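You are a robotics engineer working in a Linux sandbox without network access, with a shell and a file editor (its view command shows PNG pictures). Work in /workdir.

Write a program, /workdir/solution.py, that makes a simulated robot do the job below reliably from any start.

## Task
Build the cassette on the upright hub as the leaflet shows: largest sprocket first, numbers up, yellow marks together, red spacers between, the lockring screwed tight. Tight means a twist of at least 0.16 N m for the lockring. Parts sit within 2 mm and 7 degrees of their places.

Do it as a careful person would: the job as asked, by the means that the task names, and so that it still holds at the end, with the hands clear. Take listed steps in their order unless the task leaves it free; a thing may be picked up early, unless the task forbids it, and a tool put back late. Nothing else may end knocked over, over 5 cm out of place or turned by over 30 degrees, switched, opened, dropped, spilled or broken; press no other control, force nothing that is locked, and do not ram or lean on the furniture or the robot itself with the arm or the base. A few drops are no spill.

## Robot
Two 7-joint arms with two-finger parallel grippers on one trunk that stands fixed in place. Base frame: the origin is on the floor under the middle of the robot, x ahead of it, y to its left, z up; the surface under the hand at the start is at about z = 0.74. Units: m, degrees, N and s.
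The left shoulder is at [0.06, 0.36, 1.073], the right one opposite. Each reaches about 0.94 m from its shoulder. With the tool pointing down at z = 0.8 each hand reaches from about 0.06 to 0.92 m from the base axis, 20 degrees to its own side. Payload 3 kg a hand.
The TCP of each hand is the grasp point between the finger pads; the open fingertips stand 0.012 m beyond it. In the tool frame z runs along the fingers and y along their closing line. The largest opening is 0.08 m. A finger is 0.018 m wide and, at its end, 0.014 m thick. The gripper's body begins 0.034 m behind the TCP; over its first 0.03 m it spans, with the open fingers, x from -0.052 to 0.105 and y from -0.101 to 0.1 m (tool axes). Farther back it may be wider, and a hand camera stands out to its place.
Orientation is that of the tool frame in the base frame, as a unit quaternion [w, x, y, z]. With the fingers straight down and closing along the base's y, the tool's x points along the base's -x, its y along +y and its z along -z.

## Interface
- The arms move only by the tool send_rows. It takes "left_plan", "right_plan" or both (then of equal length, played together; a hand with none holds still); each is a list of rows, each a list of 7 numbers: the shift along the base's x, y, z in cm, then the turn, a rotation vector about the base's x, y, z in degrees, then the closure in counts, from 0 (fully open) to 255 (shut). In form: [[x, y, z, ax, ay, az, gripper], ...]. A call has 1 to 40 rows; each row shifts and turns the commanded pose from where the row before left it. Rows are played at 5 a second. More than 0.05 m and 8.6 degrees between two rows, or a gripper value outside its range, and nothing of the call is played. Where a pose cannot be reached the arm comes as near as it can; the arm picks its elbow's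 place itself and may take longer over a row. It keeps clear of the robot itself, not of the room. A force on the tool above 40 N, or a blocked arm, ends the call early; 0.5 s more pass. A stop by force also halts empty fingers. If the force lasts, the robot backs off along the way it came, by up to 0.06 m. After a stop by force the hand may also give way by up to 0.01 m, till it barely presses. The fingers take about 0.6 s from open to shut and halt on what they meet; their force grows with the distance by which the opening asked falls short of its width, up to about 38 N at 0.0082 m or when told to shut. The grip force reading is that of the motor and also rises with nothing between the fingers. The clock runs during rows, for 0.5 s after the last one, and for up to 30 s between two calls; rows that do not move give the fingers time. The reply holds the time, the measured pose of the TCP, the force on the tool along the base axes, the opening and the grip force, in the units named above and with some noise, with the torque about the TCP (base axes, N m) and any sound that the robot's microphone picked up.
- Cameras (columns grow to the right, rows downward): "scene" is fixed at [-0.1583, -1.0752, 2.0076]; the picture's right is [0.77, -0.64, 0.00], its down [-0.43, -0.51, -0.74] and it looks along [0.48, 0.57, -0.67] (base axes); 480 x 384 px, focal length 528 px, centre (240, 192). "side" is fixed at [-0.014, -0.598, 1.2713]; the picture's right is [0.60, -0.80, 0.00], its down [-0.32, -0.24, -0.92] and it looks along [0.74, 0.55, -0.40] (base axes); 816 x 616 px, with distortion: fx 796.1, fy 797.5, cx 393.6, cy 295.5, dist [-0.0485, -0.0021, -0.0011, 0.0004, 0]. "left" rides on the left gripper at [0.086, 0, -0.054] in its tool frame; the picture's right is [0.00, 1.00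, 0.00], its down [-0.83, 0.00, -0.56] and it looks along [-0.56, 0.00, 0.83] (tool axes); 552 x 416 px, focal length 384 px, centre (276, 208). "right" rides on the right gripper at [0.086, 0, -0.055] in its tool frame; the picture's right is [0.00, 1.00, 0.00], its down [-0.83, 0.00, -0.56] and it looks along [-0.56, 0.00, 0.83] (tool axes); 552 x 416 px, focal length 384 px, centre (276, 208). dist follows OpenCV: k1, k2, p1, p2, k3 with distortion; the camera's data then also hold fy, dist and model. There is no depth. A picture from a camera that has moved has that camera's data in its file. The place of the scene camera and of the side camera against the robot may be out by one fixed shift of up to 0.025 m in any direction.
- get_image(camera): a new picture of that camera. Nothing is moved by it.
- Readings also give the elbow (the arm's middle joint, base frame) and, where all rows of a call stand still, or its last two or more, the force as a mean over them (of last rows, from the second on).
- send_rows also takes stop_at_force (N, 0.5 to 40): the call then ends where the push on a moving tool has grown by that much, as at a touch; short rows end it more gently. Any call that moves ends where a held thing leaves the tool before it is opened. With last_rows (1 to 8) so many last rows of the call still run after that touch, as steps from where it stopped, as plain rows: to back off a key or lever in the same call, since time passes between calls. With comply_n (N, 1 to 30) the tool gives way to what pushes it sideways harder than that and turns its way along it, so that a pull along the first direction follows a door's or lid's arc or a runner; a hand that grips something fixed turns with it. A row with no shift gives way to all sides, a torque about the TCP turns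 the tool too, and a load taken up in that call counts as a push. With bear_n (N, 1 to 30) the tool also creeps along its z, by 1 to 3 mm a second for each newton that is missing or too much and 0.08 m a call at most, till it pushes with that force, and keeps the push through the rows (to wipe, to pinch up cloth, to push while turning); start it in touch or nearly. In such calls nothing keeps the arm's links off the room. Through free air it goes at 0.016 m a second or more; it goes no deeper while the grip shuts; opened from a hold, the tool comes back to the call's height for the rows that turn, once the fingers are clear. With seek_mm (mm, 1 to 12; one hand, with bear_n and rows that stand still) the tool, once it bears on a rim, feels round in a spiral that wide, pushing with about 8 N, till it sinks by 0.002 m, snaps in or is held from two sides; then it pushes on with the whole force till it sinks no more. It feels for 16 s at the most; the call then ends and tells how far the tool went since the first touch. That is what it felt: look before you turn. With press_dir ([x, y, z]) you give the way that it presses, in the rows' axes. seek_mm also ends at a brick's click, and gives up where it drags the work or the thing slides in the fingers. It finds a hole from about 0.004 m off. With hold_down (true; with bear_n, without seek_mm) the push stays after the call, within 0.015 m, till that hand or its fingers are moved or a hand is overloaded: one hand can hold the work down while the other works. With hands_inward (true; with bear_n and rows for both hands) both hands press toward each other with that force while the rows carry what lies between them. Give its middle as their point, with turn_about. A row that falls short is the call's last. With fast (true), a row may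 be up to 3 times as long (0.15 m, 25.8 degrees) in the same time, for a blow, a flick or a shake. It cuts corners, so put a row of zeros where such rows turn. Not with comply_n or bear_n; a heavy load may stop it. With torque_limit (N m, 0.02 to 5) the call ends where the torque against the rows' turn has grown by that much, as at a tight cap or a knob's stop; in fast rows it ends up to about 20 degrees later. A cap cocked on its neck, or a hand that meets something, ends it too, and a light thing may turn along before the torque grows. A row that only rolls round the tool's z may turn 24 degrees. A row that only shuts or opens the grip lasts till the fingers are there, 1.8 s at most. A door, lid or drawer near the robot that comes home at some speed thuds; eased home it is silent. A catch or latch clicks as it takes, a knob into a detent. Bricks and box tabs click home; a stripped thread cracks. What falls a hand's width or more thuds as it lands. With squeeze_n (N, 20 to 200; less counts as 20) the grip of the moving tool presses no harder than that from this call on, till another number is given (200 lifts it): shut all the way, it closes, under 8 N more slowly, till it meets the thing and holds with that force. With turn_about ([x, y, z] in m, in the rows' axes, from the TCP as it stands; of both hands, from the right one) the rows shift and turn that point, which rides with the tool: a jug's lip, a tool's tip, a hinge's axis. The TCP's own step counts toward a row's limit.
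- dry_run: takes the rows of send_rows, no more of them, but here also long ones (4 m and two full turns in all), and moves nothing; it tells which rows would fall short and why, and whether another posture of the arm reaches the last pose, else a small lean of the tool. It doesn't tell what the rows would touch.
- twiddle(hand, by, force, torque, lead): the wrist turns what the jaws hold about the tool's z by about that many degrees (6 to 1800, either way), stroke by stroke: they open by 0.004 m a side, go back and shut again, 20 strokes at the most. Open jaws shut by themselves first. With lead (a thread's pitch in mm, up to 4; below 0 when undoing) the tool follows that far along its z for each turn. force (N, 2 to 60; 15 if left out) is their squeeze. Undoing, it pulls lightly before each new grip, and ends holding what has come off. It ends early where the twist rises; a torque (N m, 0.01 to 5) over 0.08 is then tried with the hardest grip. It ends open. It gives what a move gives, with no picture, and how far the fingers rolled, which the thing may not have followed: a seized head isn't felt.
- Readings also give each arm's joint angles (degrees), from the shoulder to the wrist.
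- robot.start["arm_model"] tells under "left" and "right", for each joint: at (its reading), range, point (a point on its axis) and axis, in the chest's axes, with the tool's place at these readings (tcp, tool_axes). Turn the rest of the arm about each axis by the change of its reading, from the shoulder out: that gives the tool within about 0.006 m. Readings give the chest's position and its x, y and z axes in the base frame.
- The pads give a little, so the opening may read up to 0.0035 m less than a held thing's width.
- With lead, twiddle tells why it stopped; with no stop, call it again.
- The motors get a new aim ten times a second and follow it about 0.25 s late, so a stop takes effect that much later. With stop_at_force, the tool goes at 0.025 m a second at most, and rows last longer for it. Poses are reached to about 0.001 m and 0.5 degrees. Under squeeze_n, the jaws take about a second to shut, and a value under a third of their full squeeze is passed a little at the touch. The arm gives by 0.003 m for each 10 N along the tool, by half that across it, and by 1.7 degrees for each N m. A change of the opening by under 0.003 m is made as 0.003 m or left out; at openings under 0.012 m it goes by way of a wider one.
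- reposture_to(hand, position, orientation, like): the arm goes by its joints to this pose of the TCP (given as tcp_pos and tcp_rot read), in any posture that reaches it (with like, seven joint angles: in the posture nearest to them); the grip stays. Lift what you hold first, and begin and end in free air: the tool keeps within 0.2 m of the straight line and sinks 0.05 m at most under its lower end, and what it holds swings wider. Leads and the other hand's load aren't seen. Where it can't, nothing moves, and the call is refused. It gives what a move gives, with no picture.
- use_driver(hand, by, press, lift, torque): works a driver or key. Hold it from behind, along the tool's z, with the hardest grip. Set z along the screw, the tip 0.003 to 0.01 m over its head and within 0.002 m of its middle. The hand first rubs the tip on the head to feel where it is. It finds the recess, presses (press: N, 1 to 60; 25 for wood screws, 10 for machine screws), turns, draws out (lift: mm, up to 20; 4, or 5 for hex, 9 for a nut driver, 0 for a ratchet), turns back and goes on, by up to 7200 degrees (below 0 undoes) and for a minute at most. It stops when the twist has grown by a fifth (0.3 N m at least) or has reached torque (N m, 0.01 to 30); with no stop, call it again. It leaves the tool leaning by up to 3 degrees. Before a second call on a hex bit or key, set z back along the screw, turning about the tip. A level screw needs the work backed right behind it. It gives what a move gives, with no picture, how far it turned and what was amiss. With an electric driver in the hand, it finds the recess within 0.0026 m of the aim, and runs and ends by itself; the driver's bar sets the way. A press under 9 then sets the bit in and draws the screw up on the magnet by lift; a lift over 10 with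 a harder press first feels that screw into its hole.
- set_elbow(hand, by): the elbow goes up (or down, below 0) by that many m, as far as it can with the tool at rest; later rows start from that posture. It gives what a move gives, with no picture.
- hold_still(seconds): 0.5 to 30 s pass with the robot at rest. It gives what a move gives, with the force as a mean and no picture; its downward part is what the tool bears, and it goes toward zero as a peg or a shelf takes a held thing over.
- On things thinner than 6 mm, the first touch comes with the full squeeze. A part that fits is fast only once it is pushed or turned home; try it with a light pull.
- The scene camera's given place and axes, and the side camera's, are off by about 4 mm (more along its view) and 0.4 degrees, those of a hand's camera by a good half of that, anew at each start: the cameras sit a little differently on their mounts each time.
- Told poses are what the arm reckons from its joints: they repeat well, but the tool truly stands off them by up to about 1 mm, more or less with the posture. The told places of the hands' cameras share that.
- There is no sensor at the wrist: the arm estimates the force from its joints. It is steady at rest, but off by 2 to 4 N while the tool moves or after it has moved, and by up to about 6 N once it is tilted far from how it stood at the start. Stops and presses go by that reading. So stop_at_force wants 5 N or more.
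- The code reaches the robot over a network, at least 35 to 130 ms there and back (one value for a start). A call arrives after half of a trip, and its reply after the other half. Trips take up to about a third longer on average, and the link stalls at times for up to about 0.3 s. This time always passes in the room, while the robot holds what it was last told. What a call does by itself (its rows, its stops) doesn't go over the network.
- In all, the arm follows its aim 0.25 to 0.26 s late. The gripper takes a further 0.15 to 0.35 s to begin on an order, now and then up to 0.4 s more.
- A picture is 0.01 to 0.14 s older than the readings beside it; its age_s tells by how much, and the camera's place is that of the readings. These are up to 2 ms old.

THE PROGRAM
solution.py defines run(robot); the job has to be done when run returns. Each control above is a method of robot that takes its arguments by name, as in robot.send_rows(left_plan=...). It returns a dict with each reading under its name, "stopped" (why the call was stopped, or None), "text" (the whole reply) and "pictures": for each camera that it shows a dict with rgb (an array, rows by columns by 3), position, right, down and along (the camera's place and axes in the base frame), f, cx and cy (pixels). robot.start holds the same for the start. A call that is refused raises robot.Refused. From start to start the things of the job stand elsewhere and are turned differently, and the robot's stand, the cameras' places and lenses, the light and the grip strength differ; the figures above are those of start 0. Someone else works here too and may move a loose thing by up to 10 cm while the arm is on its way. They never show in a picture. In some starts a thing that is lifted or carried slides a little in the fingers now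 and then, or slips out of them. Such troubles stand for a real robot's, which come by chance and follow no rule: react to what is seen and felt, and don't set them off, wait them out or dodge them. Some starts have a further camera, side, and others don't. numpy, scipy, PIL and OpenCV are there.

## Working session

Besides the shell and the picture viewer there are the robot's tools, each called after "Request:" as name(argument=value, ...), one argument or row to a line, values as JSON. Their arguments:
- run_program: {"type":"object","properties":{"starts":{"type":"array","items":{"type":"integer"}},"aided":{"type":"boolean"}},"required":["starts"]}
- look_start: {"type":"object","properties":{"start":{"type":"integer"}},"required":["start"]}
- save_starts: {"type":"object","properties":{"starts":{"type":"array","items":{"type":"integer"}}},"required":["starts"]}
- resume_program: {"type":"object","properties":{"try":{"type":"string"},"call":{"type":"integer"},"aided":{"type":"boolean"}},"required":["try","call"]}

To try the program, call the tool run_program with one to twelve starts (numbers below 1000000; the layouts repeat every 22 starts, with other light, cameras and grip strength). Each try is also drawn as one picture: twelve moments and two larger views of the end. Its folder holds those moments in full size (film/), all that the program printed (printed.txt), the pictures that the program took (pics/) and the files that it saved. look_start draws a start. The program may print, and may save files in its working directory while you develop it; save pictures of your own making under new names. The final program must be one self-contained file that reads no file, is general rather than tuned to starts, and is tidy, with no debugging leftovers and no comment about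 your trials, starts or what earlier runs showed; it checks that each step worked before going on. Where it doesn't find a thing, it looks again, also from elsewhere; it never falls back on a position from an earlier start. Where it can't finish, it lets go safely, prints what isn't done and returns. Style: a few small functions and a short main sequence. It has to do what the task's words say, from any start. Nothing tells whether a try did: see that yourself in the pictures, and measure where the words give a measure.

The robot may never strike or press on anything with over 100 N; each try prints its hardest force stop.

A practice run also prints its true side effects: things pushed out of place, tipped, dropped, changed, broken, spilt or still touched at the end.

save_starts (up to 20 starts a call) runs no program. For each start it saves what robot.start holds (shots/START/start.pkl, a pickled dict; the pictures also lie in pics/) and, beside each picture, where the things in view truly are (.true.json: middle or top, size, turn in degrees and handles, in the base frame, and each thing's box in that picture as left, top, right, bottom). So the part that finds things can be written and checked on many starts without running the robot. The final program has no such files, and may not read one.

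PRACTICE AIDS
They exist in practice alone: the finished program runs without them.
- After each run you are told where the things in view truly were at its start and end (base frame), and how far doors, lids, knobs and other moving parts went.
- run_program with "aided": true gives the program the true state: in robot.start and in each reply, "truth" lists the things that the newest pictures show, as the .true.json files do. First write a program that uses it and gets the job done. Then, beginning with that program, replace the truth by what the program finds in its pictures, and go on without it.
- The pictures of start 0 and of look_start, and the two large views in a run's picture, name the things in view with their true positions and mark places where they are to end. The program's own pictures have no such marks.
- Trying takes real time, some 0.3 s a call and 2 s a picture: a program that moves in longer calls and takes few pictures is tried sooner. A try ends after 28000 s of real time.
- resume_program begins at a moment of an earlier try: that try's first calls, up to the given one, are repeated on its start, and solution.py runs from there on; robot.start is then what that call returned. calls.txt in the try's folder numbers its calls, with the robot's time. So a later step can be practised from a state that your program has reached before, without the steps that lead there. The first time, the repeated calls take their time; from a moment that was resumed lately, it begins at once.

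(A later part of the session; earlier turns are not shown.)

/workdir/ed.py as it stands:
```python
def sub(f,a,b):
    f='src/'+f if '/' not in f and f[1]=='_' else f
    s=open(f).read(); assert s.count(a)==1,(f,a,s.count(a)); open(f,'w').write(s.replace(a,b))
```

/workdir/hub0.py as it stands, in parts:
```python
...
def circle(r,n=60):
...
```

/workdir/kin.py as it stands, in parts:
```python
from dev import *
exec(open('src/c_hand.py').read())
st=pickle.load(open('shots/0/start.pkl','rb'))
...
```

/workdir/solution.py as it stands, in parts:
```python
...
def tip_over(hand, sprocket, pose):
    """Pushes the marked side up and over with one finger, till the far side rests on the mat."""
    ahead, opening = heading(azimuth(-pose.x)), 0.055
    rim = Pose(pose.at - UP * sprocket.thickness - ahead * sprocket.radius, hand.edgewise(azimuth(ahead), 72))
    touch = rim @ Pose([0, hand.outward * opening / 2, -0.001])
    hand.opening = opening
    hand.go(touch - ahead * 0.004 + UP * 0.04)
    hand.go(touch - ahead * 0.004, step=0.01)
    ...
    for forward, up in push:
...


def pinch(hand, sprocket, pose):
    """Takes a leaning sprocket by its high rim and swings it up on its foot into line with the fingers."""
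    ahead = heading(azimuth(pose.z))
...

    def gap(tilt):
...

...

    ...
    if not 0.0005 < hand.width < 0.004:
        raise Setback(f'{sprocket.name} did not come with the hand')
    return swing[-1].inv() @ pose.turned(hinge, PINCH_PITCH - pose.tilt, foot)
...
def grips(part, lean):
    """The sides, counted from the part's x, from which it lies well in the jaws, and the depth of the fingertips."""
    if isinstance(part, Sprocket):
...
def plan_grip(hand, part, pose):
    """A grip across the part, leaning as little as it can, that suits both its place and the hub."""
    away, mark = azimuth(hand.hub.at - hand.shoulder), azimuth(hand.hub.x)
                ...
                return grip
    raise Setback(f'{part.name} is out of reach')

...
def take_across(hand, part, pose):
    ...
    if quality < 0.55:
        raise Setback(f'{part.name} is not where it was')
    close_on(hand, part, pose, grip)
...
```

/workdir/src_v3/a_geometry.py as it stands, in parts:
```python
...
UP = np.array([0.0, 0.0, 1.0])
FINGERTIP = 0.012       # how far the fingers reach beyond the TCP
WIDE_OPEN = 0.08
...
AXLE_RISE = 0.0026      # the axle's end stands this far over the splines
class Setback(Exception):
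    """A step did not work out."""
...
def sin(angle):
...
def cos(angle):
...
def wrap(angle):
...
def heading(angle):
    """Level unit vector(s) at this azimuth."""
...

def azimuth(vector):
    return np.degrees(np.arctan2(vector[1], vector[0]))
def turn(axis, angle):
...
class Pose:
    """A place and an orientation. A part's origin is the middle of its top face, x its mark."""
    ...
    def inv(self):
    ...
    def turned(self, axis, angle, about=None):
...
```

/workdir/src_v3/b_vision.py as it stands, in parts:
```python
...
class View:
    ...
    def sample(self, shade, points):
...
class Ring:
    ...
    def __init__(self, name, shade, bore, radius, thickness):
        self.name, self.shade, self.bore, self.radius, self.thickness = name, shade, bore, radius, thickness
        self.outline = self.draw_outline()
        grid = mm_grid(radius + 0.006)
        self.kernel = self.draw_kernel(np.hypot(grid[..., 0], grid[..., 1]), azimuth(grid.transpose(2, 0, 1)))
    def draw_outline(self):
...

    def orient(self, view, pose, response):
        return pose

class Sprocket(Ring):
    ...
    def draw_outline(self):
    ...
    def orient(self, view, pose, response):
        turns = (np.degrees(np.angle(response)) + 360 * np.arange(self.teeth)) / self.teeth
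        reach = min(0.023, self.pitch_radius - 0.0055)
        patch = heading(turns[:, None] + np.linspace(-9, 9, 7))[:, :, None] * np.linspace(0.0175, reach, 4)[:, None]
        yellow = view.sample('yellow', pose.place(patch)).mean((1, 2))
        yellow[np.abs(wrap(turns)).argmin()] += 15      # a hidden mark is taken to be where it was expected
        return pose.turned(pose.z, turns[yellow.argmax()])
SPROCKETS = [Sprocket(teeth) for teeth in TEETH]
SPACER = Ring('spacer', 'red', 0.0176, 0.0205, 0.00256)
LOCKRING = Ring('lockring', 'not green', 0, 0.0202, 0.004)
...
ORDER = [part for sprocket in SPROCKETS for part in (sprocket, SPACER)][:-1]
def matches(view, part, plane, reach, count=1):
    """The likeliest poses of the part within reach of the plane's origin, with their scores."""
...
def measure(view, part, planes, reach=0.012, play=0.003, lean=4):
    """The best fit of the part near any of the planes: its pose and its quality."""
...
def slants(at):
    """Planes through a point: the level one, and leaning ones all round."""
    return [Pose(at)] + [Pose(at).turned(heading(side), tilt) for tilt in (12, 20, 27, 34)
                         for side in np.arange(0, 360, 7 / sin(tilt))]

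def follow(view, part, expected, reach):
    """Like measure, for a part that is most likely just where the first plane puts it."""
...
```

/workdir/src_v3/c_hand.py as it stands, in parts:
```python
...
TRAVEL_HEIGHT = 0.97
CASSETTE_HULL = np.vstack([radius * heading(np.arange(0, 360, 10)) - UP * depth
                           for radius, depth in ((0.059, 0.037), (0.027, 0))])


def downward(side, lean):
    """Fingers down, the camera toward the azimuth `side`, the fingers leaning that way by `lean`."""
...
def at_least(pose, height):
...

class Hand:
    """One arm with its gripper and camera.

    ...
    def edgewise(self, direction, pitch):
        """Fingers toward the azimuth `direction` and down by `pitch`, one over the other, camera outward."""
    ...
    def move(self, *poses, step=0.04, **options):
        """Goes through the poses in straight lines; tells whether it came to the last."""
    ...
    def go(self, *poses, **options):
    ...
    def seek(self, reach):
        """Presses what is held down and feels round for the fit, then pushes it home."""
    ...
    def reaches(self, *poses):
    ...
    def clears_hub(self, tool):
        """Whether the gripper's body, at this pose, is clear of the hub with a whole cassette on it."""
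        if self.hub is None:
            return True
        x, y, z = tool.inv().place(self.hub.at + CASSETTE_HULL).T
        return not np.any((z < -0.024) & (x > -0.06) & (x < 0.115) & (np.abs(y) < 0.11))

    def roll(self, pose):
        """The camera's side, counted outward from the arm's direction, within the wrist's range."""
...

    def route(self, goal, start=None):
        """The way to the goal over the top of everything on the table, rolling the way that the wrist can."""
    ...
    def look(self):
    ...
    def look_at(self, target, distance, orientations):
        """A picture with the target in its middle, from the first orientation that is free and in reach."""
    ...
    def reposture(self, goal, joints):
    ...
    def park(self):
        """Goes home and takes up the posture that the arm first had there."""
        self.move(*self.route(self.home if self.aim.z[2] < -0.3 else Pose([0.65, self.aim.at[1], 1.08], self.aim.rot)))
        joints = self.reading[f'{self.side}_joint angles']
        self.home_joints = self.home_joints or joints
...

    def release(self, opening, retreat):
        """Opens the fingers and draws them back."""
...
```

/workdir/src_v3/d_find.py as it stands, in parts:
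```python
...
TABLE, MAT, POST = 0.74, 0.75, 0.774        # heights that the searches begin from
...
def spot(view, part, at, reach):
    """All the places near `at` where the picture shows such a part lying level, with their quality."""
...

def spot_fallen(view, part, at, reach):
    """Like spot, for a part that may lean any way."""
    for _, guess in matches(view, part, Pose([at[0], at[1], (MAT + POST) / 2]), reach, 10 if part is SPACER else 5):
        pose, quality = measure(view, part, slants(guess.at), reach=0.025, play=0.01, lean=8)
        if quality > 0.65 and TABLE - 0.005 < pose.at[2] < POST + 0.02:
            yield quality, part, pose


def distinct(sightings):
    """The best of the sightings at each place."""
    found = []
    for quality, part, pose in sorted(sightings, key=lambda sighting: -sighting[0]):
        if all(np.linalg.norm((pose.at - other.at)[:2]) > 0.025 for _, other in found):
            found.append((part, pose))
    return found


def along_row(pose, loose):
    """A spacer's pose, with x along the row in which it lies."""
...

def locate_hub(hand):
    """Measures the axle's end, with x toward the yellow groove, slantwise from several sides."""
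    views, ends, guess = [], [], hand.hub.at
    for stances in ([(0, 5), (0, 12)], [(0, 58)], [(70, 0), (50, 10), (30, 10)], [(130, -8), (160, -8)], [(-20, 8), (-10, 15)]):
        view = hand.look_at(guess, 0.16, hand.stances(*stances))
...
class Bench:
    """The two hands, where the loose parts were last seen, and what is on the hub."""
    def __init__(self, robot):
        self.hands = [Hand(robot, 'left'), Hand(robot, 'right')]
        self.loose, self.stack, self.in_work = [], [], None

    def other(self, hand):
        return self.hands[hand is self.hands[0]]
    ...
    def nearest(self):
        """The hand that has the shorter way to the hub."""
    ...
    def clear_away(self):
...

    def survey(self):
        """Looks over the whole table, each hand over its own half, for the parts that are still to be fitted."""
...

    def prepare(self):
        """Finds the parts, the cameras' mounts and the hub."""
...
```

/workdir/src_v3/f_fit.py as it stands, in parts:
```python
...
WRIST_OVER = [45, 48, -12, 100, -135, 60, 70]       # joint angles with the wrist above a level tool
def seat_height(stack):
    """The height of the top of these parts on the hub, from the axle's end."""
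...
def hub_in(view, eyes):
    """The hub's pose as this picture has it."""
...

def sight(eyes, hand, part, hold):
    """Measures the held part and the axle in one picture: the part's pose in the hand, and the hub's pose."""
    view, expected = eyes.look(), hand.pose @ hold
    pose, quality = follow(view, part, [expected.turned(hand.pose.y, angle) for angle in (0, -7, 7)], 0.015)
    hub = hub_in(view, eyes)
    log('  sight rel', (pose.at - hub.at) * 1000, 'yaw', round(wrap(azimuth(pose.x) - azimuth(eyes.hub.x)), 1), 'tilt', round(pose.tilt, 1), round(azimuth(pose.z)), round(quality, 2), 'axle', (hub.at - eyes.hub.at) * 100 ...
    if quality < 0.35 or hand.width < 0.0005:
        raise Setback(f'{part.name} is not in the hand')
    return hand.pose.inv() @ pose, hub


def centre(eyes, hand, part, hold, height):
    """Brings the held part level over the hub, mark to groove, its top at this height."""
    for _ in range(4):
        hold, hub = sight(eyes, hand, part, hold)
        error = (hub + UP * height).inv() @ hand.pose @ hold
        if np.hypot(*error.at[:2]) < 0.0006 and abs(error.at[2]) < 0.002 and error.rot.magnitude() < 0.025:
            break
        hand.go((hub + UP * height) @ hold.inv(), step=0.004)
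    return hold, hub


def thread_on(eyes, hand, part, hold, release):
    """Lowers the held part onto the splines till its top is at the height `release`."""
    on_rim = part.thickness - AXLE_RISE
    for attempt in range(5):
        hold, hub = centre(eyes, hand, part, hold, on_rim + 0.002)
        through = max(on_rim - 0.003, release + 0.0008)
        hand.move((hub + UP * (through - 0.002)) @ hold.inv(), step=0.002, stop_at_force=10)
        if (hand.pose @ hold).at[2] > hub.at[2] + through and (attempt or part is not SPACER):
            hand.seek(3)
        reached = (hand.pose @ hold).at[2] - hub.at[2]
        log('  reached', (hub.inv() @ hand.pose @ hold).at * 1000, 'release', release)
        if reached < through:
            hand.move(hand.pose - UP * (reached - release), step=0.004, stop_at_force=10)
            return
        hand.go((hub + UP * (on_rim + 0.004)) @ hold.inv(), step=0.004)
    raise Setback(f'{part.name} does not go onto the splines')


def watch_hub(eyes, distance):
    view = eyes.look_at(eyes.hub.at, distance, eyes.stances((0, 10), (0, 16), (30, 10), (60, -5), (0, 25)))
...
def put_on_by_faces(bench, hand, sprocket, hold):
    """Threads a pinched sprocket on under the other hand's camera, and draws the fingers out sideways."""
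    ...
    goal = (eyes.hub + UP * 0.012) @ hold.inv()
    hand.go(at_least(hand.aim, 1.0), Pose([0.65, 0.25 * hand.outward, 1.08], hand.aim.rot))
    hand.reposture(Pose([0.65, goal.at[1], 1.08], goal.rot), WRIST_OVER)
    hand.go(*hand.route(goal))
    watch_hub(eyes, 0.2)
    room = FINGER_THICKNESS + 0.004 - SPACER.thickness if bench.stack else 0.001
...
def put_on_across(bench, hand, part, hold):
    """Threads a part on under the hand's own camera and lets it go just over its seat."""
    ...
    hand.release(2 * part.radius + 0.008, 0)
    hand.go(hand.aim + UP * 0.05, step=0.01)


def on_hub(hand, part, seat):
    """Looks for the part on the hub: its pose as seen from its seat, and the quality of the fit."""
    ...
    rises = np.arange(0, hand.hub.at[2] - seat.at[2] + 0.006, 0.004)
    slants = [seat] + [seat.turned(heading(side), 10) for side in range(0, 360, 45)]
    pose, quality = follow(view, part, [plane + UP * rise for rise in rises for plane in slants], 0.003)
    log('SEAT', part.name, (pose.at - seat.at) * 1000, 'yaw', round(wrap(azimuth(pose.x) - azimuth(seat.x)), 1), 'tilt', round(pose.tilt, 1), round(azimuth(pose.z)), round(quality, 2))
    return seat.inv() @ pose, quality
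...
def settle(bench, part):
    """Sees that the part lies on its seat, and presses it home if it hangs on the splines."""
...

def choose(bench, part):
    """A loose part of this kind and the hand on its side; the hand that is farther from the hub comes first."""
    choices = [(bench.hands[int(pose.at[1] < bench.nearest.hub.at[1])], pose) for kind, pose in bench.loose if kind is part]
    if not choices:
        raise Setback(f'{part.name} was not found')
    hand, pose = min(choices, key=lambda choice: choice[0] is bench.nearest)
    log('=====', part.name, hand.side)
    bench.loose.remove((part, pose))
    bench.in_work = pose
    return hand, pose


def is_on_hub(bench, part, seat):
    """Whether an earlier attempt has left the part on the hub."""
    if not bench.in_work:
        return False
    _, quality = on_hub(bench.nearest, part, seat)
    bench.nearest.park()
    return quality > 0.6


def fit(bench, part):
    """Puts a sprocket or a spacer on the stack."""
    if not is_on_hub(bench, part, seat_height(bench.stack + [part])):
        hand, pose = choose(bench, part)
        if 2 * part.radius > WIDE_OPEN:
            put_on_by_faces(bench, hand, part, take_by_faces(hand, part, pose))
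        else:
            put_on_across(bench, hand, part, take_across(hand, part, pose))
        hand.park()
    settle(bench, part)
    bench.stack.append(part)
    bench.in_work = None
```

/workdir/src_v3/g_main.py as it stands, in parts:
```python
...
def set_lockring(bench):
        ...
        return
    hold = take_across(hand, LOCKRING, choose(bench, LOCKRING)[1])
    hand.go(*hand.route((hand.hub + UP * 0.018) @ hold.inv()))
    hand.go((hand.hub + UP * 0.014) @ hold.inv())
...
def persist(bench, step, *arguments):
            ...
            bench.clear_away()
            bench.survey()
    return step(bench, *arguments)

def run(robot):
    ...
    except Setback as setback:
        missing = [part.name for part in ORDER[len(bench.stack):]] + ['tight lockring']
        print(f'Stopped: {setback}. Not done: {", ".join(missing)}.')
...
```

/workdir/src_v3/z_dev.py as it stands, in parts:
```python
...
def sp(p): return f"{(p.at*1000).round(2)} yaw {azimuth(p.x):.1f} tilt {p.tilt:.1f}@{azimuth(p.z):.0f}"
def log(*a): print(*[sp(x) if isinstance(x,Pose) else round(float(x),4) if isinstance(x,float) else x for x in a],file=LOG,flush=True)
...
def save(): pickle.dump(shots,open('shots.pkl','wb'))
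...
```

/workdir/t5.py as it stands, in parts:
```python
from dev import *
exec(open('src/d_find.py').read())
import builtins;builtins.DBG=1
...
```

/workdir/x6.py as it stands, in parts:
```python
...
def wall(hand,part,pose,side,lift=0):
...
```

View /workdir/v/a.png

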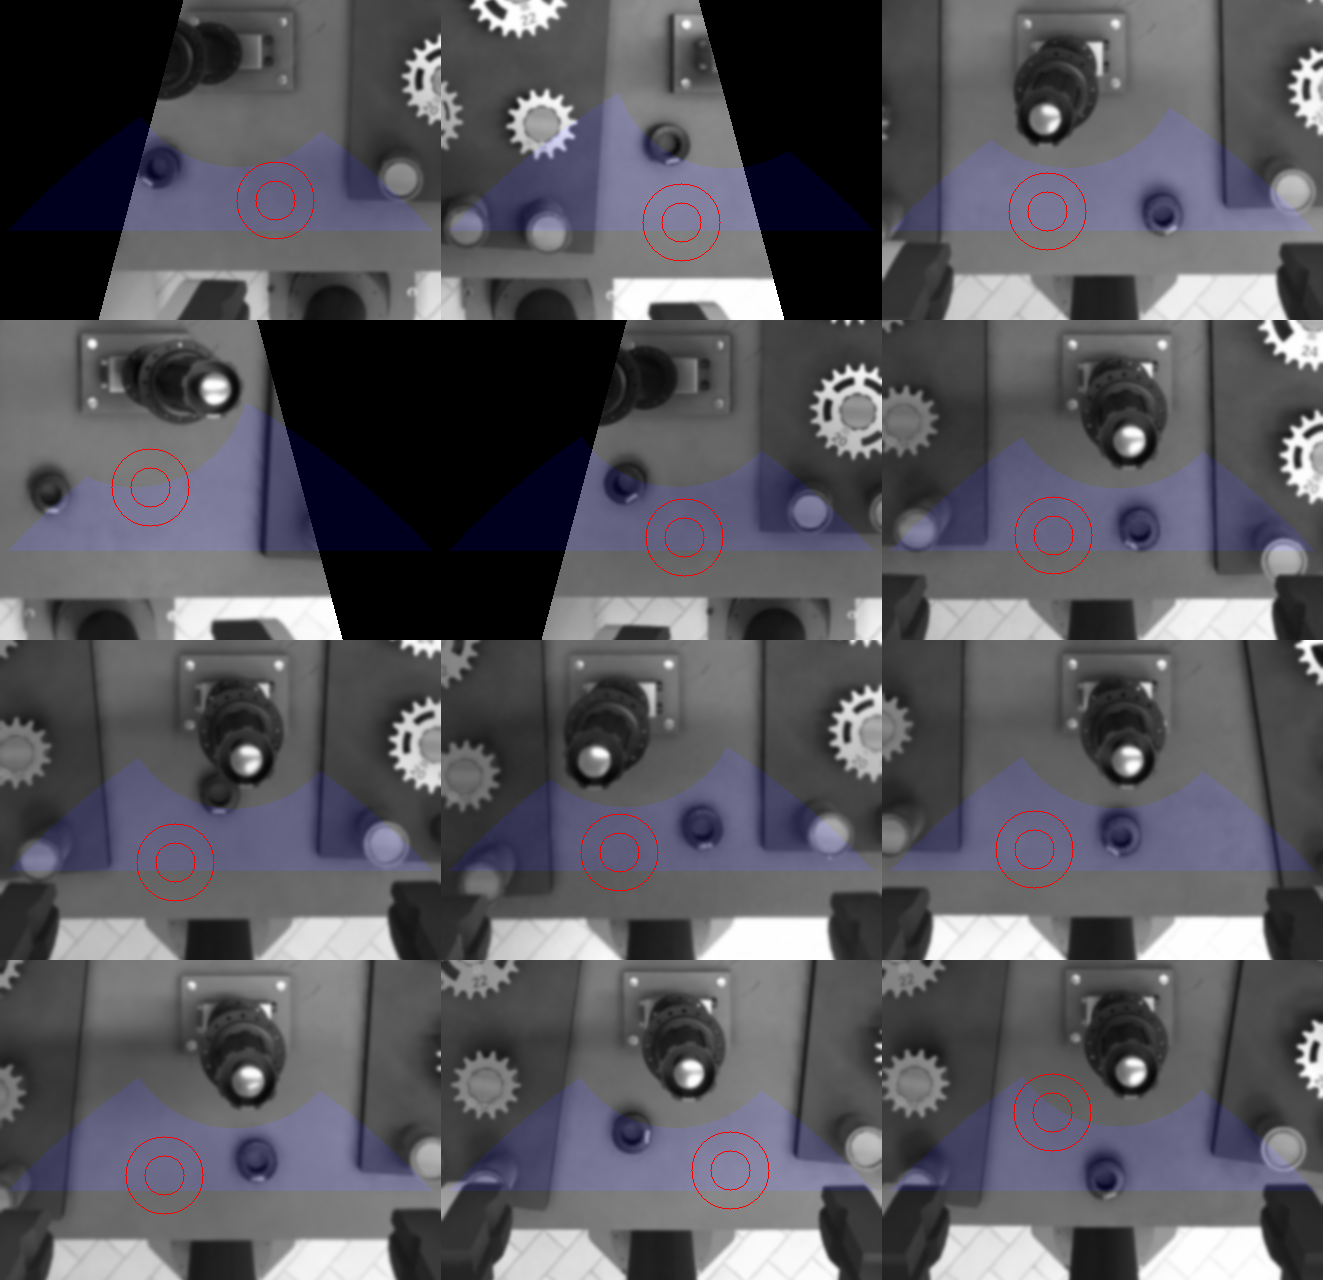

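```bash
cd /workdir && cat > p1.py <<'EOF'
from ed import sub
# vision
sub('b_vision.py',"for tilt in (12, 20, 27, 34)\n","for tilt in (12, 20, 27, 34, 45)\n")
sub('b_vision.py',"""        self.outline = self.draw_outline()
""","""        self.outline, self.is_wide = self.draw_outline(), 2 * radius > WIDE_OPEN
""")
sub('b_vision.py',"""        turns = (np.degrees(np.angle(response)) + 360 * np.arange(self.teeth)) / self.teeth
        reach = min(0.023, self.pitch_radius - 0.0055)
        patch = heading(turns[:, None] + np.linspace(-9, 9, 7))[:, :, None] * np.linspace(0.0175, reach, 4)[:, None]
        yellow = view.sample('yellow', pose.place(patch)).mean((1, 2))
""","""        turns = (np.degrees(np.angle(response)) + 360 * np.arange(self.teeth)) / self.teeth
        yellow = self.yellowness(view, pose, turns)
""")
sub('b_vision.py',"""    def orient(self, view, pose, response):
        turns =""","""    def yellowness(self, view, pose, turns):
        radii = np.linspace(0.0175, min(0.023, self.pitch_radius - 0.0055), 4)
        patches = heading(np.add.outer(turns, np.linspace(-9, 9, 7)))[:, :, None] * radii[:, None]
        return view.sample('yellow', pose.place(patches)).mean((1, 2))

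    def orient(self, view, pose, response):
        turns =""")
# hand
sub('c_hand.py',"""CASSETTE_HULL = np.vstack([radius * heading(np.arange(0, 360, 10)) - UP * depth
                           for radius, depth in ((0.059, 0.037), (0.027, 0))])
""","""HUB_HULL = np.vstack([circle(radius) - UP * depth for radius, depth in ((0.027, 0), (0.059, 0.037), (0.03, 0.1), (0.03, 0.14))])
""")
sub('a_geometry.py',"""def azimuth(vector):""","""def circle(radius):
    return radius * heading(np.arange(0, 360, 10))


def apart(one, other):
    \"\"\"The distance of two points as seen from above.\"\"\"
    return np.linalg.norm((one - other)[..., :2], axis=-1)


def azimuth(vector):""")
sub('c_hand.py',"""        \"\"\"Whether the gripper's body, at this pose, is clear of the hub with a whole cassette on it.\"\"\"
        if self.hub is None:
            return True
        x, y, z = tool.inv().place(self.hub.at + CASSETTE_HULL).T
        return not np.any((z < -0.024) & (x > -0.06) & (x < 0.115) & (np.abs(y) < 0.11))
""","""        \"\"\"Whether the gripper's body, at this pose, is clear of the hub with a whole cassette on it.\"\"\"
        return self.hub is None or not in_body(tool, self.hub.at + HUB_HULL, 0.009).any()
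""")
sub('c_hand.py',"""class Hand:
""","""def in_body(tool, points, margin):
    \"\"\"Which of the points the gripper's body meets as it comes along its z to this pose.\"\"\"
    x, y, z = tool.inv().place(points).T
    return (z < margin - 0.034) & (x > -0.052 - margin) & (x < 0.105 + margin) & (np.abs(y) < 0.101 + margin)


def in_fingers(tool, points, opening):
    x, y, z = tool.inv().place(points).T
    return (z < FINGERTIP) & (np.abs(x) < 0.011) & (np.abs(np.abs(y) - opening / 2 - 0.005) < 0.012)


class Hand:
""")
sub('c_hand.py',"""        self.move(*self.route(self.home if self.aim.z[2] < -0.3 else Pose([0.65, self.aim.at[1], 1.08], self.aim.rot)))
""","""        self.move(*self.route(self.home if self.aim.z[2] < -0.3 else Pose([0.65, self.aim.at[1], 1.08], self.aim.rot)))
""")
# find
sub('d_find.py',"""    \"\"\"Like spot, for a part that may lean any way.\"\"\"
    for _, guess in matches(view, part, Pose([at[0], at[1], (MAT + POST) / 2]), reach, 10 if part is SPACER else 5):
        pose, quality = measure(view, part, slants(guess.at), reach=0.025, play=0.01, lean=8)
        if quality > 0.65 and TABLE - 0.005 < pose.at[2] < POST + 0.02:
            yield quality, part, pose
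""","""    \"\"\"Like spot, for a part that may lean any way and be half hidden.\"\"\"
    for _, guess in matches(view, part, Pose([at[0], at[1], (MAT + POST) / 2]), reach, 10 if part is SPACER else 5):
        pose, quality = measure(view, part, slants(guess.at), reach=0.025, play=0.01, lean=8)
        if quality > 0.45 and is_plausible(pose):
            yield quality, part, pose
""")
sub('d_find.py',"""def spot_fallen(""","""def is_plausible(pose):
    return pose.tilt < 65 and TABLE - 0.008 < pose.at[2] < POST + 0.03


def spot_fallen(""")
sub('d_find.py',"""    \"\"\"The best of the sightings at each place.\"\"\"
    found = []
    for quality, part, pose in sorted(sightings, key=lambda sighting: -sighting[0]):
        if all(np.linalg.norm((pose.at - other.at)[:2]) > 0.025 for _, other in found):
            found.append((part, pose))
    return found
""","""    \"\"\"The best of the sightings at each place, best first.\"\"\"
    found = []
    for quality, part, pose in sorted(sightings, key=lambda sighting: -sighting[0]):
        if is_new(part, pose, found):
            found.append((part, pose))
    return found


def inspect(hand, part, pose):
    \"\"\"Measures a part from close by: its pose, and whether it lies the right way up.\"\"\"
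    from_mark = [hand.edgewise(tipping_direction(pose), pitch) for pitch in (90, 80, 70, 60)] * part.is_wide
    for stances in from_mark, hand.stances((0, 34), (0, 22)), hand.stances((90, 10), (130, 10)), hand.stances((180, 0), (180, -20)):
        view = hand.look_at(pose.at, 0.17, stances)
        seen, quality = measure(view, part, slants(pose.at), reach=0.035, play=0.006) if view else (None, 0)
        log('inspect', part.name, seen, quality, part in SPROCKETS and view and part.yellowness(view, seen, [0, 90]))
        if quality > 0.6 and is_plausible(seen):
            return seen, part not in SPROCKETS or part.yellowness(view, seen, [0])[0] > 15
    raise Setback(f'{part.name} is not where it was')


def tipping_direction(pose):
    \"\"\"From the mark across the sprocket, as far as an arm can push that way.\"\"\"
    return np.clip(azimuth(-pose.x), -50, 50)
""")
sub('d_find.py',"""def distinct(""","""def is_new(part, pose, found):
    return all(apart(pose.at, other.at) > 0.025 for kind, other in found if kind.shade == part.shade)


def distinct(""")
s=open('src/d_find.py').read()
a=s.index("        self.loose, self.stack, self.in_work");b=s.index("    def other(")
s=s[:a]+"        self.loose, self.posts, self.stack, self.to_fit, self.in_work = [], [], [], list(ORDER), False\n\n"+s[b:]
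a=s.index("    def survey(");b=s.index("    def prepare(")
s=s[:a]+'''    def hand_at(self, pose):
        return self.hands[int(pose.at[1] < self.nearest.hub.at[1])]

    def on_post(self, pose):
        return any(apart(pose.at, post) < 0.015 for _, post in self.posts)

    def survey(self):
        """Looks over the whole table, each hand over its own half, for the parts that are still to be fitted."""
        views = []
        for hand in self.hands:
            for x, y in (0.8, 0.3), (0.66, 0.36), (0.66, 0.18), (0.72, 0.0):
                at = np.array([x, y * hand.outward, POST])
                views.append((hand.look_at(at, 0.34, hand.stances((0, 12), (0, 22), (0, 32))), at))
            hand.park()
        views = [(view, at) for view, at in views if view]
        found = distinct(each for view, at in views for part in {*self.to_fit, LOCKRING} for each in spot(view, part, at, 0.27))
        self.loose = [(part, along_row(pose, found) if part is SPACER else pose) for part, pose in found]
        return views

    def missing(self):
        return Counter(self.to_fit + [LOCKRING]) - Counter(part for part, _ in self.loose)

    def search(self):
        """A survey, and a close look at whatever may be one of the parts that it misses."""
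        views = self.survey()
        log('survey missing', [part.name for part in self.missing()], [f'{p.name} {sp(q)}' for p, q in self.loose if not self.on_post(q)])
        suspects = distinct(each for view, at in views for part in self.missing() for each in spot_fallen(view, part, at, 0.27))
        for part, pose in suspects:
            if self.missing()[part] and is_new(part, pose, self.loose):
                log(' suspect', part.name, pose)
                with suppress(Setback):
                    self.loose.append((part, inspect(self.hand_at(pose), part, pose)[0]))
                self.hand_at(pose).park()

'''+s[b:]
s=s.replace("""            locate_hub(hand)
            hand.park()
""","""            locate_hub(hand)
            hand.park()
        self.posts = [(part, pose.at) for part, pose in self.loose if pose.at[2] > (MAT + POST) / 2]
""")
open('src/d_find.py','w').write(s)
EOF
python p1.py && cat > src/e_pick.py <<'EOF'
# ---------------------------------------------------------------- taking parts

PINCH_PITCH, PINCH_DEPTH = 62, 0.014
POST_WIDTH = 0.0388     # with a smaller opening the jaws bear on a spacer's post too


def tip_over(hand, sprocket, pose):
    """Pushes the marked side up and over with one finger, till the far side rests on the mat."""
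    ahead, opening = heading(tipping_direction(pose)), 0.055
    rim = pose.at - pose.z * sprocket.thickness - (ahead - pose.z * (ahead @ pose.z)) * sprocket.radius
    touch = Pose(rim, hand.edgewise(azimuth(ahead), 72)) @ Pose([0, hand.outward * opening / 2, -0.001])
    hand.opening = opening
    hand.go(touch - ahead * 0.004 + UP * 0.04)
    hand.go(touch - ahead * 0.004, step=0.01)
    for forward, up in (0.001, 0), (0.003, 0.006), (0.008, 0.01), (0.012, 0.012), (0.004, 0.02):
        hand.move(touch + ahead * forward + UP * up, step=0.002)
    hand.go(touch + ahead * 0.004 + UP * 0.06)


def pinch(hand, sprocket, pose):
    """Takes a leaning sprocket by its high rim and swings it up on its foot into line with the fingers."""
    ahead = heading(azimuth(pose.z))
    uphill = sin(pose.tilt) * UP - cos(pose.tilt) * ahead
    foot, hinge = pose.at - pose.z * sprocket.thickness - uphill * sprocket.radius, np.cross(UP, ahead)

    def gap(tilt):
        return (PINCH_DEPTH * sin(PINCH_PITCH - tilt) + sprocket.thickness) / cos(PINCH_PITCH - tilt)

    def station(tilt):
        rim = foot + turn(hinge, tilt - pose.tilt).apply(2 * sprocket.radius * uphill)
        return Pose(rim, hand.edgewise(azimuth(ahead), PINCH_PITCH)) @ Pose([0, hand.outward * gap(tilt) / 2, PINCH_DEPTH - FINGERTIP])

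    start = station(pose.tilt)
    hand.opening = gap(pose.tilt) + 0.008
    above = start - start.z * 0.05
    hand.go(*hand.route(above) if (hand.aim.inv() @ above).rot.magnitude() > 1 else [above], start - start.z * 0.02)
    hand.go(start, step=0.004)
    hand.grip(0, squeeze_n=20)
    swing = [station(tilt) for tilt in np.linspace(pose.tilt, PINCH_PITCH, 5)]
    hand.way_back = swing[::-1]
    hand.move(*swing[1:], step=0.003)
    hand.go(swing[-1] + UP * 0.03, step=0.01, squeeze_n=200)
    log('  width', hand.width)
    if not 0.0005 < hand.width < 0.004:
        raise Setback(f'{sprocket.name} did not come with the hand')
    return swing[-1].inv() @ pose.turned(hinge, PINCH_PITCH - pose.tilt, foot)


def level(pose):
    return Pose(pose.at, turn(UP, azimuth(pose.x)))


def grips(part, lean):
    """The sides, counted from the part's x, from which it lies well in the jaws, and the depth of the fingertips."""
    if isinstance(part, Sprocket):
        return np.r_[126:247:20, -54:67:20], 0.0035
    return np.arange(0, 360, 45), 0.0047 + 0.00015 * lean


def plan_grip(hand, part, pose, most_lean):
    """A grip across the part, leaning as little as it can, that suits both its place and the hub."""
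    away, mark = azimuth(hand.hub.at - hand.shoulder), azimuth(hand.hub.x)
    for lean in range(0, most_lean + 1, 3):
        sides, depth = grips(part, lean)
        for side in sorted(sides, key=lambda side: abs(wrap(side + mark - away - 20 * hand.outward))):
            slant = lean * np.sign(cos(side + mark - away))
            grip = Pose(-UP * part.thickness / 2, downward(side, slant)) @ Pose(UP * (depth - part.thickness / 2 - FINGERTIP))
            pick, place = level(pose) @ grip, hand.hub @ grip + heading(away) * 0.015
            if hand.can_roll(pick) and hand.clears_hub(pick) and hand.reaches(*hand.route(pick), *hand.route(place - UP * 0.03, pick)):
                log('grip', part.name, 'side', round(wrap(side + mark)), 'lean', slant)
                return grip
    return None


def straddle(hand, goal, width):
    """Lowers the open jaws round a part; with little room, one finger first finds its side."""
    if hand.opening - width > 0.004:
        hand.go(goal + UP * 0.008, step=0.02)
    else:
        finger = goal.place([0, hand.opening / 2, FINGERTIP])
        aslant = goal.turned(goal.x, 5, finger)
        hand.go(aslant + goal.y * 0.002 + UP * 0.008, step=0.02)
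        hand.touch(aslant + goal.y * 0.002)
        hand.move(hand.pose - goal.y * 0.0032, step=0.001)
        goal -= goal.y * 0.0012
    hand.touch(goal)
    log('  miss', (hand.pose.at - goal.at) * 1000)


def take_across(hand, part, pose, grip):
    """Picks a part up by its rim, turning a little each time that the jaws meet its post; gives its pose in the hand."""
    wide = hand.opening = min(2 * part.radius + 0.016, WIDE_OPEN)
    hand.go(*hand.route(level(pose) @ grip + UP * 0.05))
    pose, quality = measure(hand.look(), part, [pose], reach=0.02, play=0.0003 if part is LOCKRING else 0.003)
    log('take', part.name, pose, quality)
    if quality < 0.55 or pose.tilt > 8:
        raise Setback(f'{part.name} is not where it was')
    for twist in (0, 22, -11, 11) if part is SPACER else (0,):
        pose = level(pose).turned(UP, twist)
        straddle(hand, pose @ grip, 2 * part.radius)
        hold = Pose(pose.at + (hand.pose.at - (pose @ grip).at) * [1, 1, 0], pose.rot)
        hold = hand.pose.inv() @ hold
        hand.grip(0, squeeze_n=200)
        log('  gripped', hand.width)
        if hand.width > max(POST_WIDTH, 2 * part.radius - 0.005):
            hand.lift()
            return hold
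        hand.grip(wide)
    raise Setback(f'{part.name} is not between the fingers')


# ---------------------------------------------------------------- parts that have fallen

PEG_TOP, POST_RADIUS = 0.78, 0.019
SPLINE_TIPS = 0.0138    # radius at which a flat finger meets the wall of a sprocket's bore


def obstacles(bench):
    """Points on the posts and on the loose parts."""
    posts = [[*at[:2], PEG_TOP] + circle(radius) for _, at in bench.posts for radius in (0.008, POST_RADIUS)]
    return np.vstack(posts + [pose.place(circle(part.radius)) for part, pose in bench.loose])


def fallen_grips(part, pose):
    """Tool poses that close along a level diameter: across the part or, if it is wide, on one wall."""
    offset = (SPLINE_TIPS + part.radius) / 2 * part.is_wide
    for line in azimuth(pose.z) + np.array([90, 270]) if pose.tilt > 4 else np.arange(0, 360, 30):
        middle = pose.at - pose.z * part.thickness / 2 + heading(line) * offset
        for side in line - 90, line + 90:
            for lean in range(-40, 41, 8):
                low_corner = np.sign(lean) * max(0, 0.009 - part.thickness / 2 / max(sin(abs(lean)), 1e-3))
                tool = Pose(middle - UP * 0.003, downward(side, lean)) @ Pose([low_corner, 0, -FINGERTIP])
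                if -tool.z @ pose.z > cos(45 if part.is_wide else 60):
                    yield tool


def take_fallen(bench, hand, part, pose, fits):
    """Picks a part up however it lies, by the freest grip that fits; gives its pose in the hand."""
    width = part.radius - SPLINE_TIPS if part.is_wide else 2 * part.radius
    hand.opening, points = min(width + (0.007 if part.is_wide else 0.012), WIDE_OPEN), obstacles(bench)

    def drawback(tool):
        hits = 5 * in_fingers(tool, points, hand.opening).sum() + in_body(tool, points, 0).sum()
        return hits - 20 * (-tool.z @ (UP + pose.z * part.is_wide))

    for tool in sorted(fallen_grips(part, pose), key=drawback):
        way_in = *hand.route(tool + tool.z * (0.15 / tool.z[2])), tool - tool.z * 0.015
        if hand.can_roll(tool) and hand.clears_hub(tool) and fits(tool.inv() @ pose) and hand.reaches(*way_in, tool):
            log('fallen grip', tool, 'hits', in_fingers(tool, points, hand.opening).sum(), in_body(tool, points, 0).sum())
            hand.go(*way_in, stop_at_force=15) if False else hand.go(*way_in[:-1])
            hand.go(way_in[-1], step=0.01, stop_at_force=15)
            straddle(hand, tool, width)
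            hold = hand.pose.inv() @ pose
            hand.grip(0, squeeze_n=200)
            log('  gripped', hand.width, width)
            if abs(hand.width - width) > 0.009:
                hand.release(width + 0.012, 0.15)
                raise Setback(f'{part.name} is not between the fingers')
            hand.lift()
            hand.go(way_in[-2])
            return hold
    raise Setback(f'{part.name} is out of reach')


def set_down(hand, tool):
    """Lowers what is held till it is borne, and lets it go."""
    hand.go(*hand.route(tool + UP * 0.02))
    hand.touch(tool - UP * 0.006)
    log('  set down', (hand.pose.at - tool.at) * 1000)
    hand.release(hand.width + 0.012, 0.05)


def lay_flat(bench, hand, part, pose):
    """Lays a fallen part on the bare table in front of the hub, where both hands reach it; gives its new pose."""
    places = [[bench.nearest.hub.at[0] - ahead, bench.nearest.hub.at[1] + aside, TABLE + part.thickness]
              for ahead in (0.12, 0.15) for aside in (-0.06, 0, 0.06)]
    place = max(np.array(places), key=lambda at: apart(at, obstacles(bench)).min())
    hold = take_fallen(bench, hand, part, pose, lambda hold: True)
    tool = Pose(place, downward(180 * hand.outward, 0))
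    set_down(hand, tool - tool.rot.apply(hold.at) + UP * part.radius * sin((tool @ hold).tilt))
    return Pose(place, level(tool @ hold).rot)


def return_to_post(bench, hand, sprocket, pose):
    """Sets a fallen wide sprocket on its post, so far off centre that it tips away from its mark; gives its new pose."""
    post = min(bench.posts, key=lambda post: post[0] is not sprocket)[1]
    place = Pose([post[0] + 0.006, post[1], PEG_TOP + sprocket.thickness], turn(UP, 180))
    hold = take_fallen(bench, hand, sprocket, pose, lambda hold: hand.can_roll(place @ hold.inv()))
    for tilt in range(0, 41, 8):
        tool = place.turned(heading(azimuth(post - hand.shoulder) - 90), tilt) @ hold.inv()
        if hand.reaches(*hand.route(tool), tool + heading(0) * 0.01):
            break
    log('  to post, tilt', tilt, tool)
    set_down(hand, tool)
    return place


def lean_back(hand, hold, face_up):
    """Lets a pinched sprocket lean on its post again, turned over, or with its mark nearer the top."""
    standing = hand.aim - UP * 0.027
    if face_up:
        plate = standing @ hold
        standing = standing.turned(plate.z, -np.clip(azimuth(hold.inv().at), -30, 30) * -1, plate.at)
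    else:
        hand.go(*(standing.turned(standing.z, -hand.outward * roll) + UP * 0.08 for roll in (0, 90, 180)))
        standing = standing.turned(standing.z, 180)
    hand.go(standing + UP * 0.01, step=0.02)
    hand.touch(standing)
    hand.release(0.03, 0.05)


def take_wide(bench, hand, sprocket, pose):
    """Picks up a sprocket that is too wide for the jaws by its faces, at its mark; gives its pose in the hand."""
    for _ in range(12):
        pose, face_up = inspect(hand, sprocket, pose)
        if not bench.on_post(pose):
            pose = return_to_post(bench, hand, sprocket, pose)
        elif pose.tilt < 15:
            tip_over(hand, sprocket, pose)
        else:
            hold = pinch(hand, sprocket, pose)
            log('  mark off', azimuth(hold.inv().at), face_up)
            if face_up and abs(azimuth(hold.inv().at)) < 20:
                return hold
            lean_back(hand, hold, face_up)
    raise Setback(f'{sprocket.name} cannot be taken by its mark')


def take_narrow(bench, hand, part, pose):
    """Picks a part up across its diameter; gives the hand that has it, and its pose in that hand."""
    for _ in range(4):
        if pose.tilt < 8 and bench.on_post(pose):
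            taker, most_lean = hand, 21
        else:
            pose, face_up = (pose, True) if part is LOCKRING else inspect(hand, part, pose)
            if not face_up:
                raise Setback(f'{part.name} lies upside down')
            taker, most_lean = bench.nearest, 0
        if not isinstance(part, Sprocket):
            pose = pose.turned(pose.z, 45 * round(wrap(azimuth(hand.hub.x) - azimuth(pose.x)) / 45))
        grip = plan_grip(taker, part, pose, most_lean) if pose.tilt < (8 if most_lean or part is LOCKRING else 3.5) else None
        if grip:
            if taker is not hand:
                hand.park()
            return taker, take_across(taker, part, pose, grip)
        pose = lay_flat(bench, hand, part, pose)
    raise Setback(f'{part.name} does not come to lie flat')


EOF
cat > p2.py <<'EOF'
from ed import sub
sub('c_hand.py',"""    def route(self, goal""","""    def can_roll(self, pose):
        return -18 < self.roll(pose) < 288

    def route(self, goal""")
sub('c_hand.py',"""    def release(self""","""    def lift(self):
        \"\"\"Lifts what has just been gripped, and sees that it comes along.\"\"\"
        self.way_back, width = [self.aim], self.width
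        self.go(self.aim + UP * 0.01, self.aim + UP * 0.03, step=0.005)
        if self.width < width - 0.005:
            raise Setback('the part did not come with the hand')

    def release(self""")
s=open('src/f_fit.py').read()
a=s.index("def sight(");b=s.index("def watch_hub(")
s=s[:a]+'''def sight(eyes, hand, part, hold):
    """Measures the held part and the axle in one picture: the part's pose in the hand, the hub's pose, the quality."""
    view, expected = eyes.look(), hand.pose @ hold
    pose, quality = follow(view, part, [expected.turned(hand.pose.y, angle) for angle in (0, -7, 7)], 0.015)
    hub = hub_in(view, eyes)
    log('  sight rel', (pose.at - hub.at) * 1000, 'yaw', round(wrap(azimuth(pose.x) - azimuth(eyes.hub.x)), 1), 'tilt', round(pose.tilt, 1), round(azimuth(pose.z)), round(quality, 2), 'moved', (expected.inv() @ pose).at * 1000)
    return hand.pose.inv() @ pose, hub, quality


def centre(eyes, hand, part, hold, height):
    """Brings the held part level over the hub, mark to groove, its top at this height."""
    for _ in range(4):
        hold, hub, quality = sight(eyes, hand, part, hold)
        if quality < 0.35 or hand.width < 0.0005:
            raise Setback(f'{part.name} is not in the hand')
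        error = (hub + UP * height).inv() @ hand.pose @ hold
        if np.hypot(*error.at[:2]) < 0.0006 and abs(error.at[2]) < 0.002 and error.rot.magnitude() < 0.025:
            break
        hand.go((hub + UP * height) @ hold.inv(), step=0.004)
    return hold, hub


def thread_on(eyes, hand, part, hold, release):
    """Lowers the held part onto the splines till its top is at the height `release`."""
    on_rim = part.thickness - AXLE_RISE
    through = max(on_rim - 0.003, release + 0.0008)
    for attempt in range(7):
        hold, hub = centre(eyes, hand, part, hold, on_rim + 0.002)
        hand.move((hub + UP * (through - 0.002)) @ hold.inv(), step=0.002, stop_at_force=10)
        reached, quality = hub.inv() @ hand.pose @ hold, 1
        if attempt and reached.at[2] > through:
            hand.seek(3)
            seen, hub, quality = sight(eyes, hand, part, hold)
            reached = hub.inv() @ hand.pose @ seen
        log('  reached', reached, 'release', release)
        if reached.at[2] < through and reached.tilt < 5 and quality > 0.35:
            hand.move(hand.pose - UP * (reached.at[2] - release), step=0.004, stop_at_force=10)
            return
        hand.move(hand.pose + UP * (on_rim + 0.004 - reached.at[2]), (hub + UP * (on_rim + 0.004)) @ hold.inv(), step=0.004)
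    raise Setback(f'{part.name} does not go onto the splines')


'''+s[b:]
a=s.index("def choose(")
s=s[:a]+'''def choose(bench, part):
    """A loose part of this kind: one that has fallen first, else one on the side that is farther from the hub."""
    poses = [pose for kind, pose in bench.loose if kind is part]
    if not poses:
        raise Setback(f'{part.name} was not found')
    pose = min(poses, key=lambda pose: (bench.on_post(pose) and pose.tilt < 8, bench.hand_at(pose) is bench.nearest))
    log('=====', part.name, pose)
    bench.loose.remove((part, pose))
    bench.in_work = True
    return pose


def is_on_hub(bench, part, seat):
    """Whether an earlier attempt has left the part on the hub."""
    if not bench.in_work:
        return False
    _, quality = on_hub(bench.nearest, part, seat)
    bench.nearest.park()
    return quality > 0.6


def fit(bench, part):
    """Puts a sprocket or a spacer on the stack."""
    if not is_on_hub(bench, part, seat_height(bench.stack + [part])):
        pose = choose(bench, part)
        if part.is_wide:
            hand = bench.hand_at(Pose(bench.post_of(part)))
            put_on_by_faces(bench, hand, part, take_wide(bench, hand, part, pose))
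        else:
            hand, hold = take_narrow(bench, bench.hand_at(pose), part, pose)
            put_on_across(bench, hand, part, hold)
        hand.park()
    settle(bench, part)
    bench.stack.append(bench.to_fit.pop(0))
    bench.in_work = False


'''
open('src/f_fit.py','w').write(s)
sub('f_fit.py',"""    hand.go(at_least(hand.aim, 1.0), Pose([0.65, 0.25 * hand.outward, 1.08], hand.aim.rot))
    hand.reposture(Pose([0.65, goal.at[1], 1.08], goal.rot), WRIST_OVER)
    hand.go(*hand.route(goal))
""","""    beside = np.array([hand.hub.at[0], hand.hub.at[1] + 0.17 * hand.outward, 0.99])
    hand.go(at_least(hand.aim, 0.93), Pose(beside, hand.edgewise(0, PINCH_PITCH)))
    hand.reposture(Pose(beside - [0.02, 0, 0], goal.rot), WRIST_OVER)
    hand.go(goal + UP * 0.02, goal)
""")
sub('f_fit.py',"    hand.go(hand.aim + UP * 0.05, step=0.01)\n","    hand.move(hand.aim + UP * 0.05, step=0.01)\n")
sub('f_fit.py',"""    slants = [seat] + [seat.turned(heading(side), 10) for side in range(0, 360, 45)]
    pose, quality = follow(view, part, [plane + UP * rise for rise in rises for plane in slants], 0.003)
""","""    planes = [seat] + [seat.turned(heading(side), tilt) for tilt in (10, 20) for side in range(0, 360, 450 // tilt)]
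    pose, quality = follow(view, part, [plane + UP * rise for rise in rises for plane in planes], 0.004)
""")
sub('d_find.py',"""    def on_post(self""","""    def post_of(self, sprocket):
        return min(self.posts, key=lambda post: post[0] is not sprocket)[1]

    def on_post(self""")
sub('e_pick.py',"post = min(bench.posts, key=lambda post: post[0] is not sprocket)[1]","post = bench.post_of(sprocket)")
sub('e_pick.py',"hand.go(*way_in, stop_at_force=15) if False else hand.go(*way_in[:-1])","hand.go(*way_in[:-1])")
sub('e_pick.py',"-np.clip(azimuth(hold.inv().at), -30, 30) * -1","-np.clip(azimuth(hold.inv().at), -30, 30)")
sub('g_main.py',"""    hold = take_across(hand, LOCKRING, choose(bench, LOCKRING)[1])
""","""    hand, hold = take_narrow(bench, hand, LOCKRING, choose(bench, LOCKRING))
""")
sub('g_main.py',"            bench.survey()\n","            bench.search()\n")
sub('g_main.py',"ORDER[len(bench.stack):]","bench.to_fit")
EOF
python p2.py && python mk.py x5.py
```

```text
(no output)
```

```bash
cd /workdir && cat > p3.py <<'EOF'
from ed import sub
sub('e_pick.py',"-np.clip(azimuth(hold.inv().at), -30, 30)","np.clip(azimuth(hold.inv().at), -30, 30)")
sub('e_pick.py',"""        hold = Pose(pose.at + (hand.pose.at - (pose @ grip).at) * [1, 1, 0], pose.rot)
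        hold = hand.pose.inv() @ hold
""","""        hold = hand.pose.inv() @ pose
""")
sub('e_pick.py',"""            hand.lift()
            return hold
        hand.grip(wide)""","""            hand.lift()
            return hold - [0, hold.at[1], 0]
        hand.grip(wide)""")
sub('e_pick.py',"""        if not bench.on_post(pose):
            pose = return""","""        bench.note_post(sprocket, pose, 0.0035)
        if not bench.on_post(pose):
            pose = return""")
sub('e_pick.py',"        if pose.tilt < 8 and bench.on_post(pose):\n","        if is_raised(pose):\n")
sub('e_pick.py',"if pose.tilt < (8 if most_lean or part is LOCKRING else 3.5) else None","if pose.tilt < 5 else None")
sub('f_fit.py',"(bench.on_post(pose) and pose.tilt < 8, ","(is_raised(pose), ")
sub('d_find.py',"def is_plausible(","""def is_raised(pose):
    \"\"\"Whether a part lies level with room for the fingertips under it, as on a post.\"\"\"
    return pose.tilt < 5 and pose.at[2] > (MAT + POST) / 2


def is_plausible(""")
sub('d_find.py',"self.hands[int(pose.at[1] < self.nearest.hub.at[1])]","self.hands[int(pose.at[1] < 0)]")
sub('d_find.py',"""    def post_of(""","""    def note_post(self, part, pose, play):
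        if pose.tilt < 5 and abs(pose.at[2] - part.thickness - POST) < play:
            self.posts.insert(0, (part, pose.at))

    def post_of(""")
sub('d_find.py',"""        self.posts = [(part, pose.at) for part, pose in self.loose if pose.at[2] > (MAT + POST) / 2]
""","""        for part, pose in self.loose:
            self.note_post(part, pose, 0.012)
""")
sub('d_find.py',"""* part.is_wide
    for stances""","""* part.is_wide
    unmarked = None
    for stances""")
sub('d_find.py',"""            return seen, part not in SPROCKETS or part.yellowness(view, seen, [0])[0] > 15
    raise Setback(f'{part.name} is not where it was')
""","""            if part not in SPROCKETS or part.yellowness(view, seen, [0])[0] > 15:
                return seen, True
            unmarked = seen
    if not unmarked:
        raise Setback(f'{part.name} is not where it was')
    return unmarked, False
""")
sub('f_fit.py',"hand = bench.hand_at(Pose(bench.post_of(part)))","hand = bench.hand_at(Pose(bench.post_of(part)))")
EOF
python p3.py && cat > x9.py <<'EOF'

import random
DROP={'rows':None}
send0=Hand.send
def send(self,rows,**o):
    n=DROP['rows']
    if n is None or not self.way_back or 'stop_at_force' in o or 'bear_n' in o or (self.width<.004 and not DROP['armed']):
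        if n is not None and self.way_back and o.get('squeeze_n')==200: DROP['armed']=True
        return send0(self,rows,**o)
    if n>=len(rows):
        DROP['rows']-=len(rows);return send0(self,rows,**o)
    DROP['rows']=None;c=255*(1-min(self.width+.014,.08)/.08)
    rows=rows[:n]+[r[:6]+[c] for r in (rows[n:]+[[0]*7]*3)[:3]]
    send0(self,rows,**o);self.aim=self.pose;log('DROP',self.side,self.pose);self.opening=0
    send0(self,self.rows([self.aim]*7,1,8));self.reading=dict(self.reading,stopped='dropped');return False
Hand.send=send
def run(robot):
    random.seed(int(robot.start['left_tcp_pos'][0]*1e4)+SEED)
    b=Bench(robot)
    try:
        persist(b,Bench.prepare)
        for k,part in enumerate(ORDER):
            if k not in WHICH:
                b.to_fit.append(b.to_fit.pop(0));continue
            DROP.update(rows=random.randint(2,LAST[part.is_wide]),armed=False)
            try: persist(b,fit,part)
            except Setback as e:
                log('GAVE UP',part.name,e);b.clear_away();b.to_fit.pop(0);b.in_work=False
        log('END')
    finally: save()
def persist(bench, step, *arguments):
    for _ in range(2):
        try:
            return step(bench, *arguments)
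        except Setback as setback:
            log('SETBACK', setback); [hand.look() for hand in bench.hands]
            bench.clear_away()
            bench.search()
    return step(bench, *arguments)
SEED=0;WHICH=(0,1,2,3,4,5);LAST={True:24,False:24}
EOF
python mk.py x9.py
```

```text
(no output)
```

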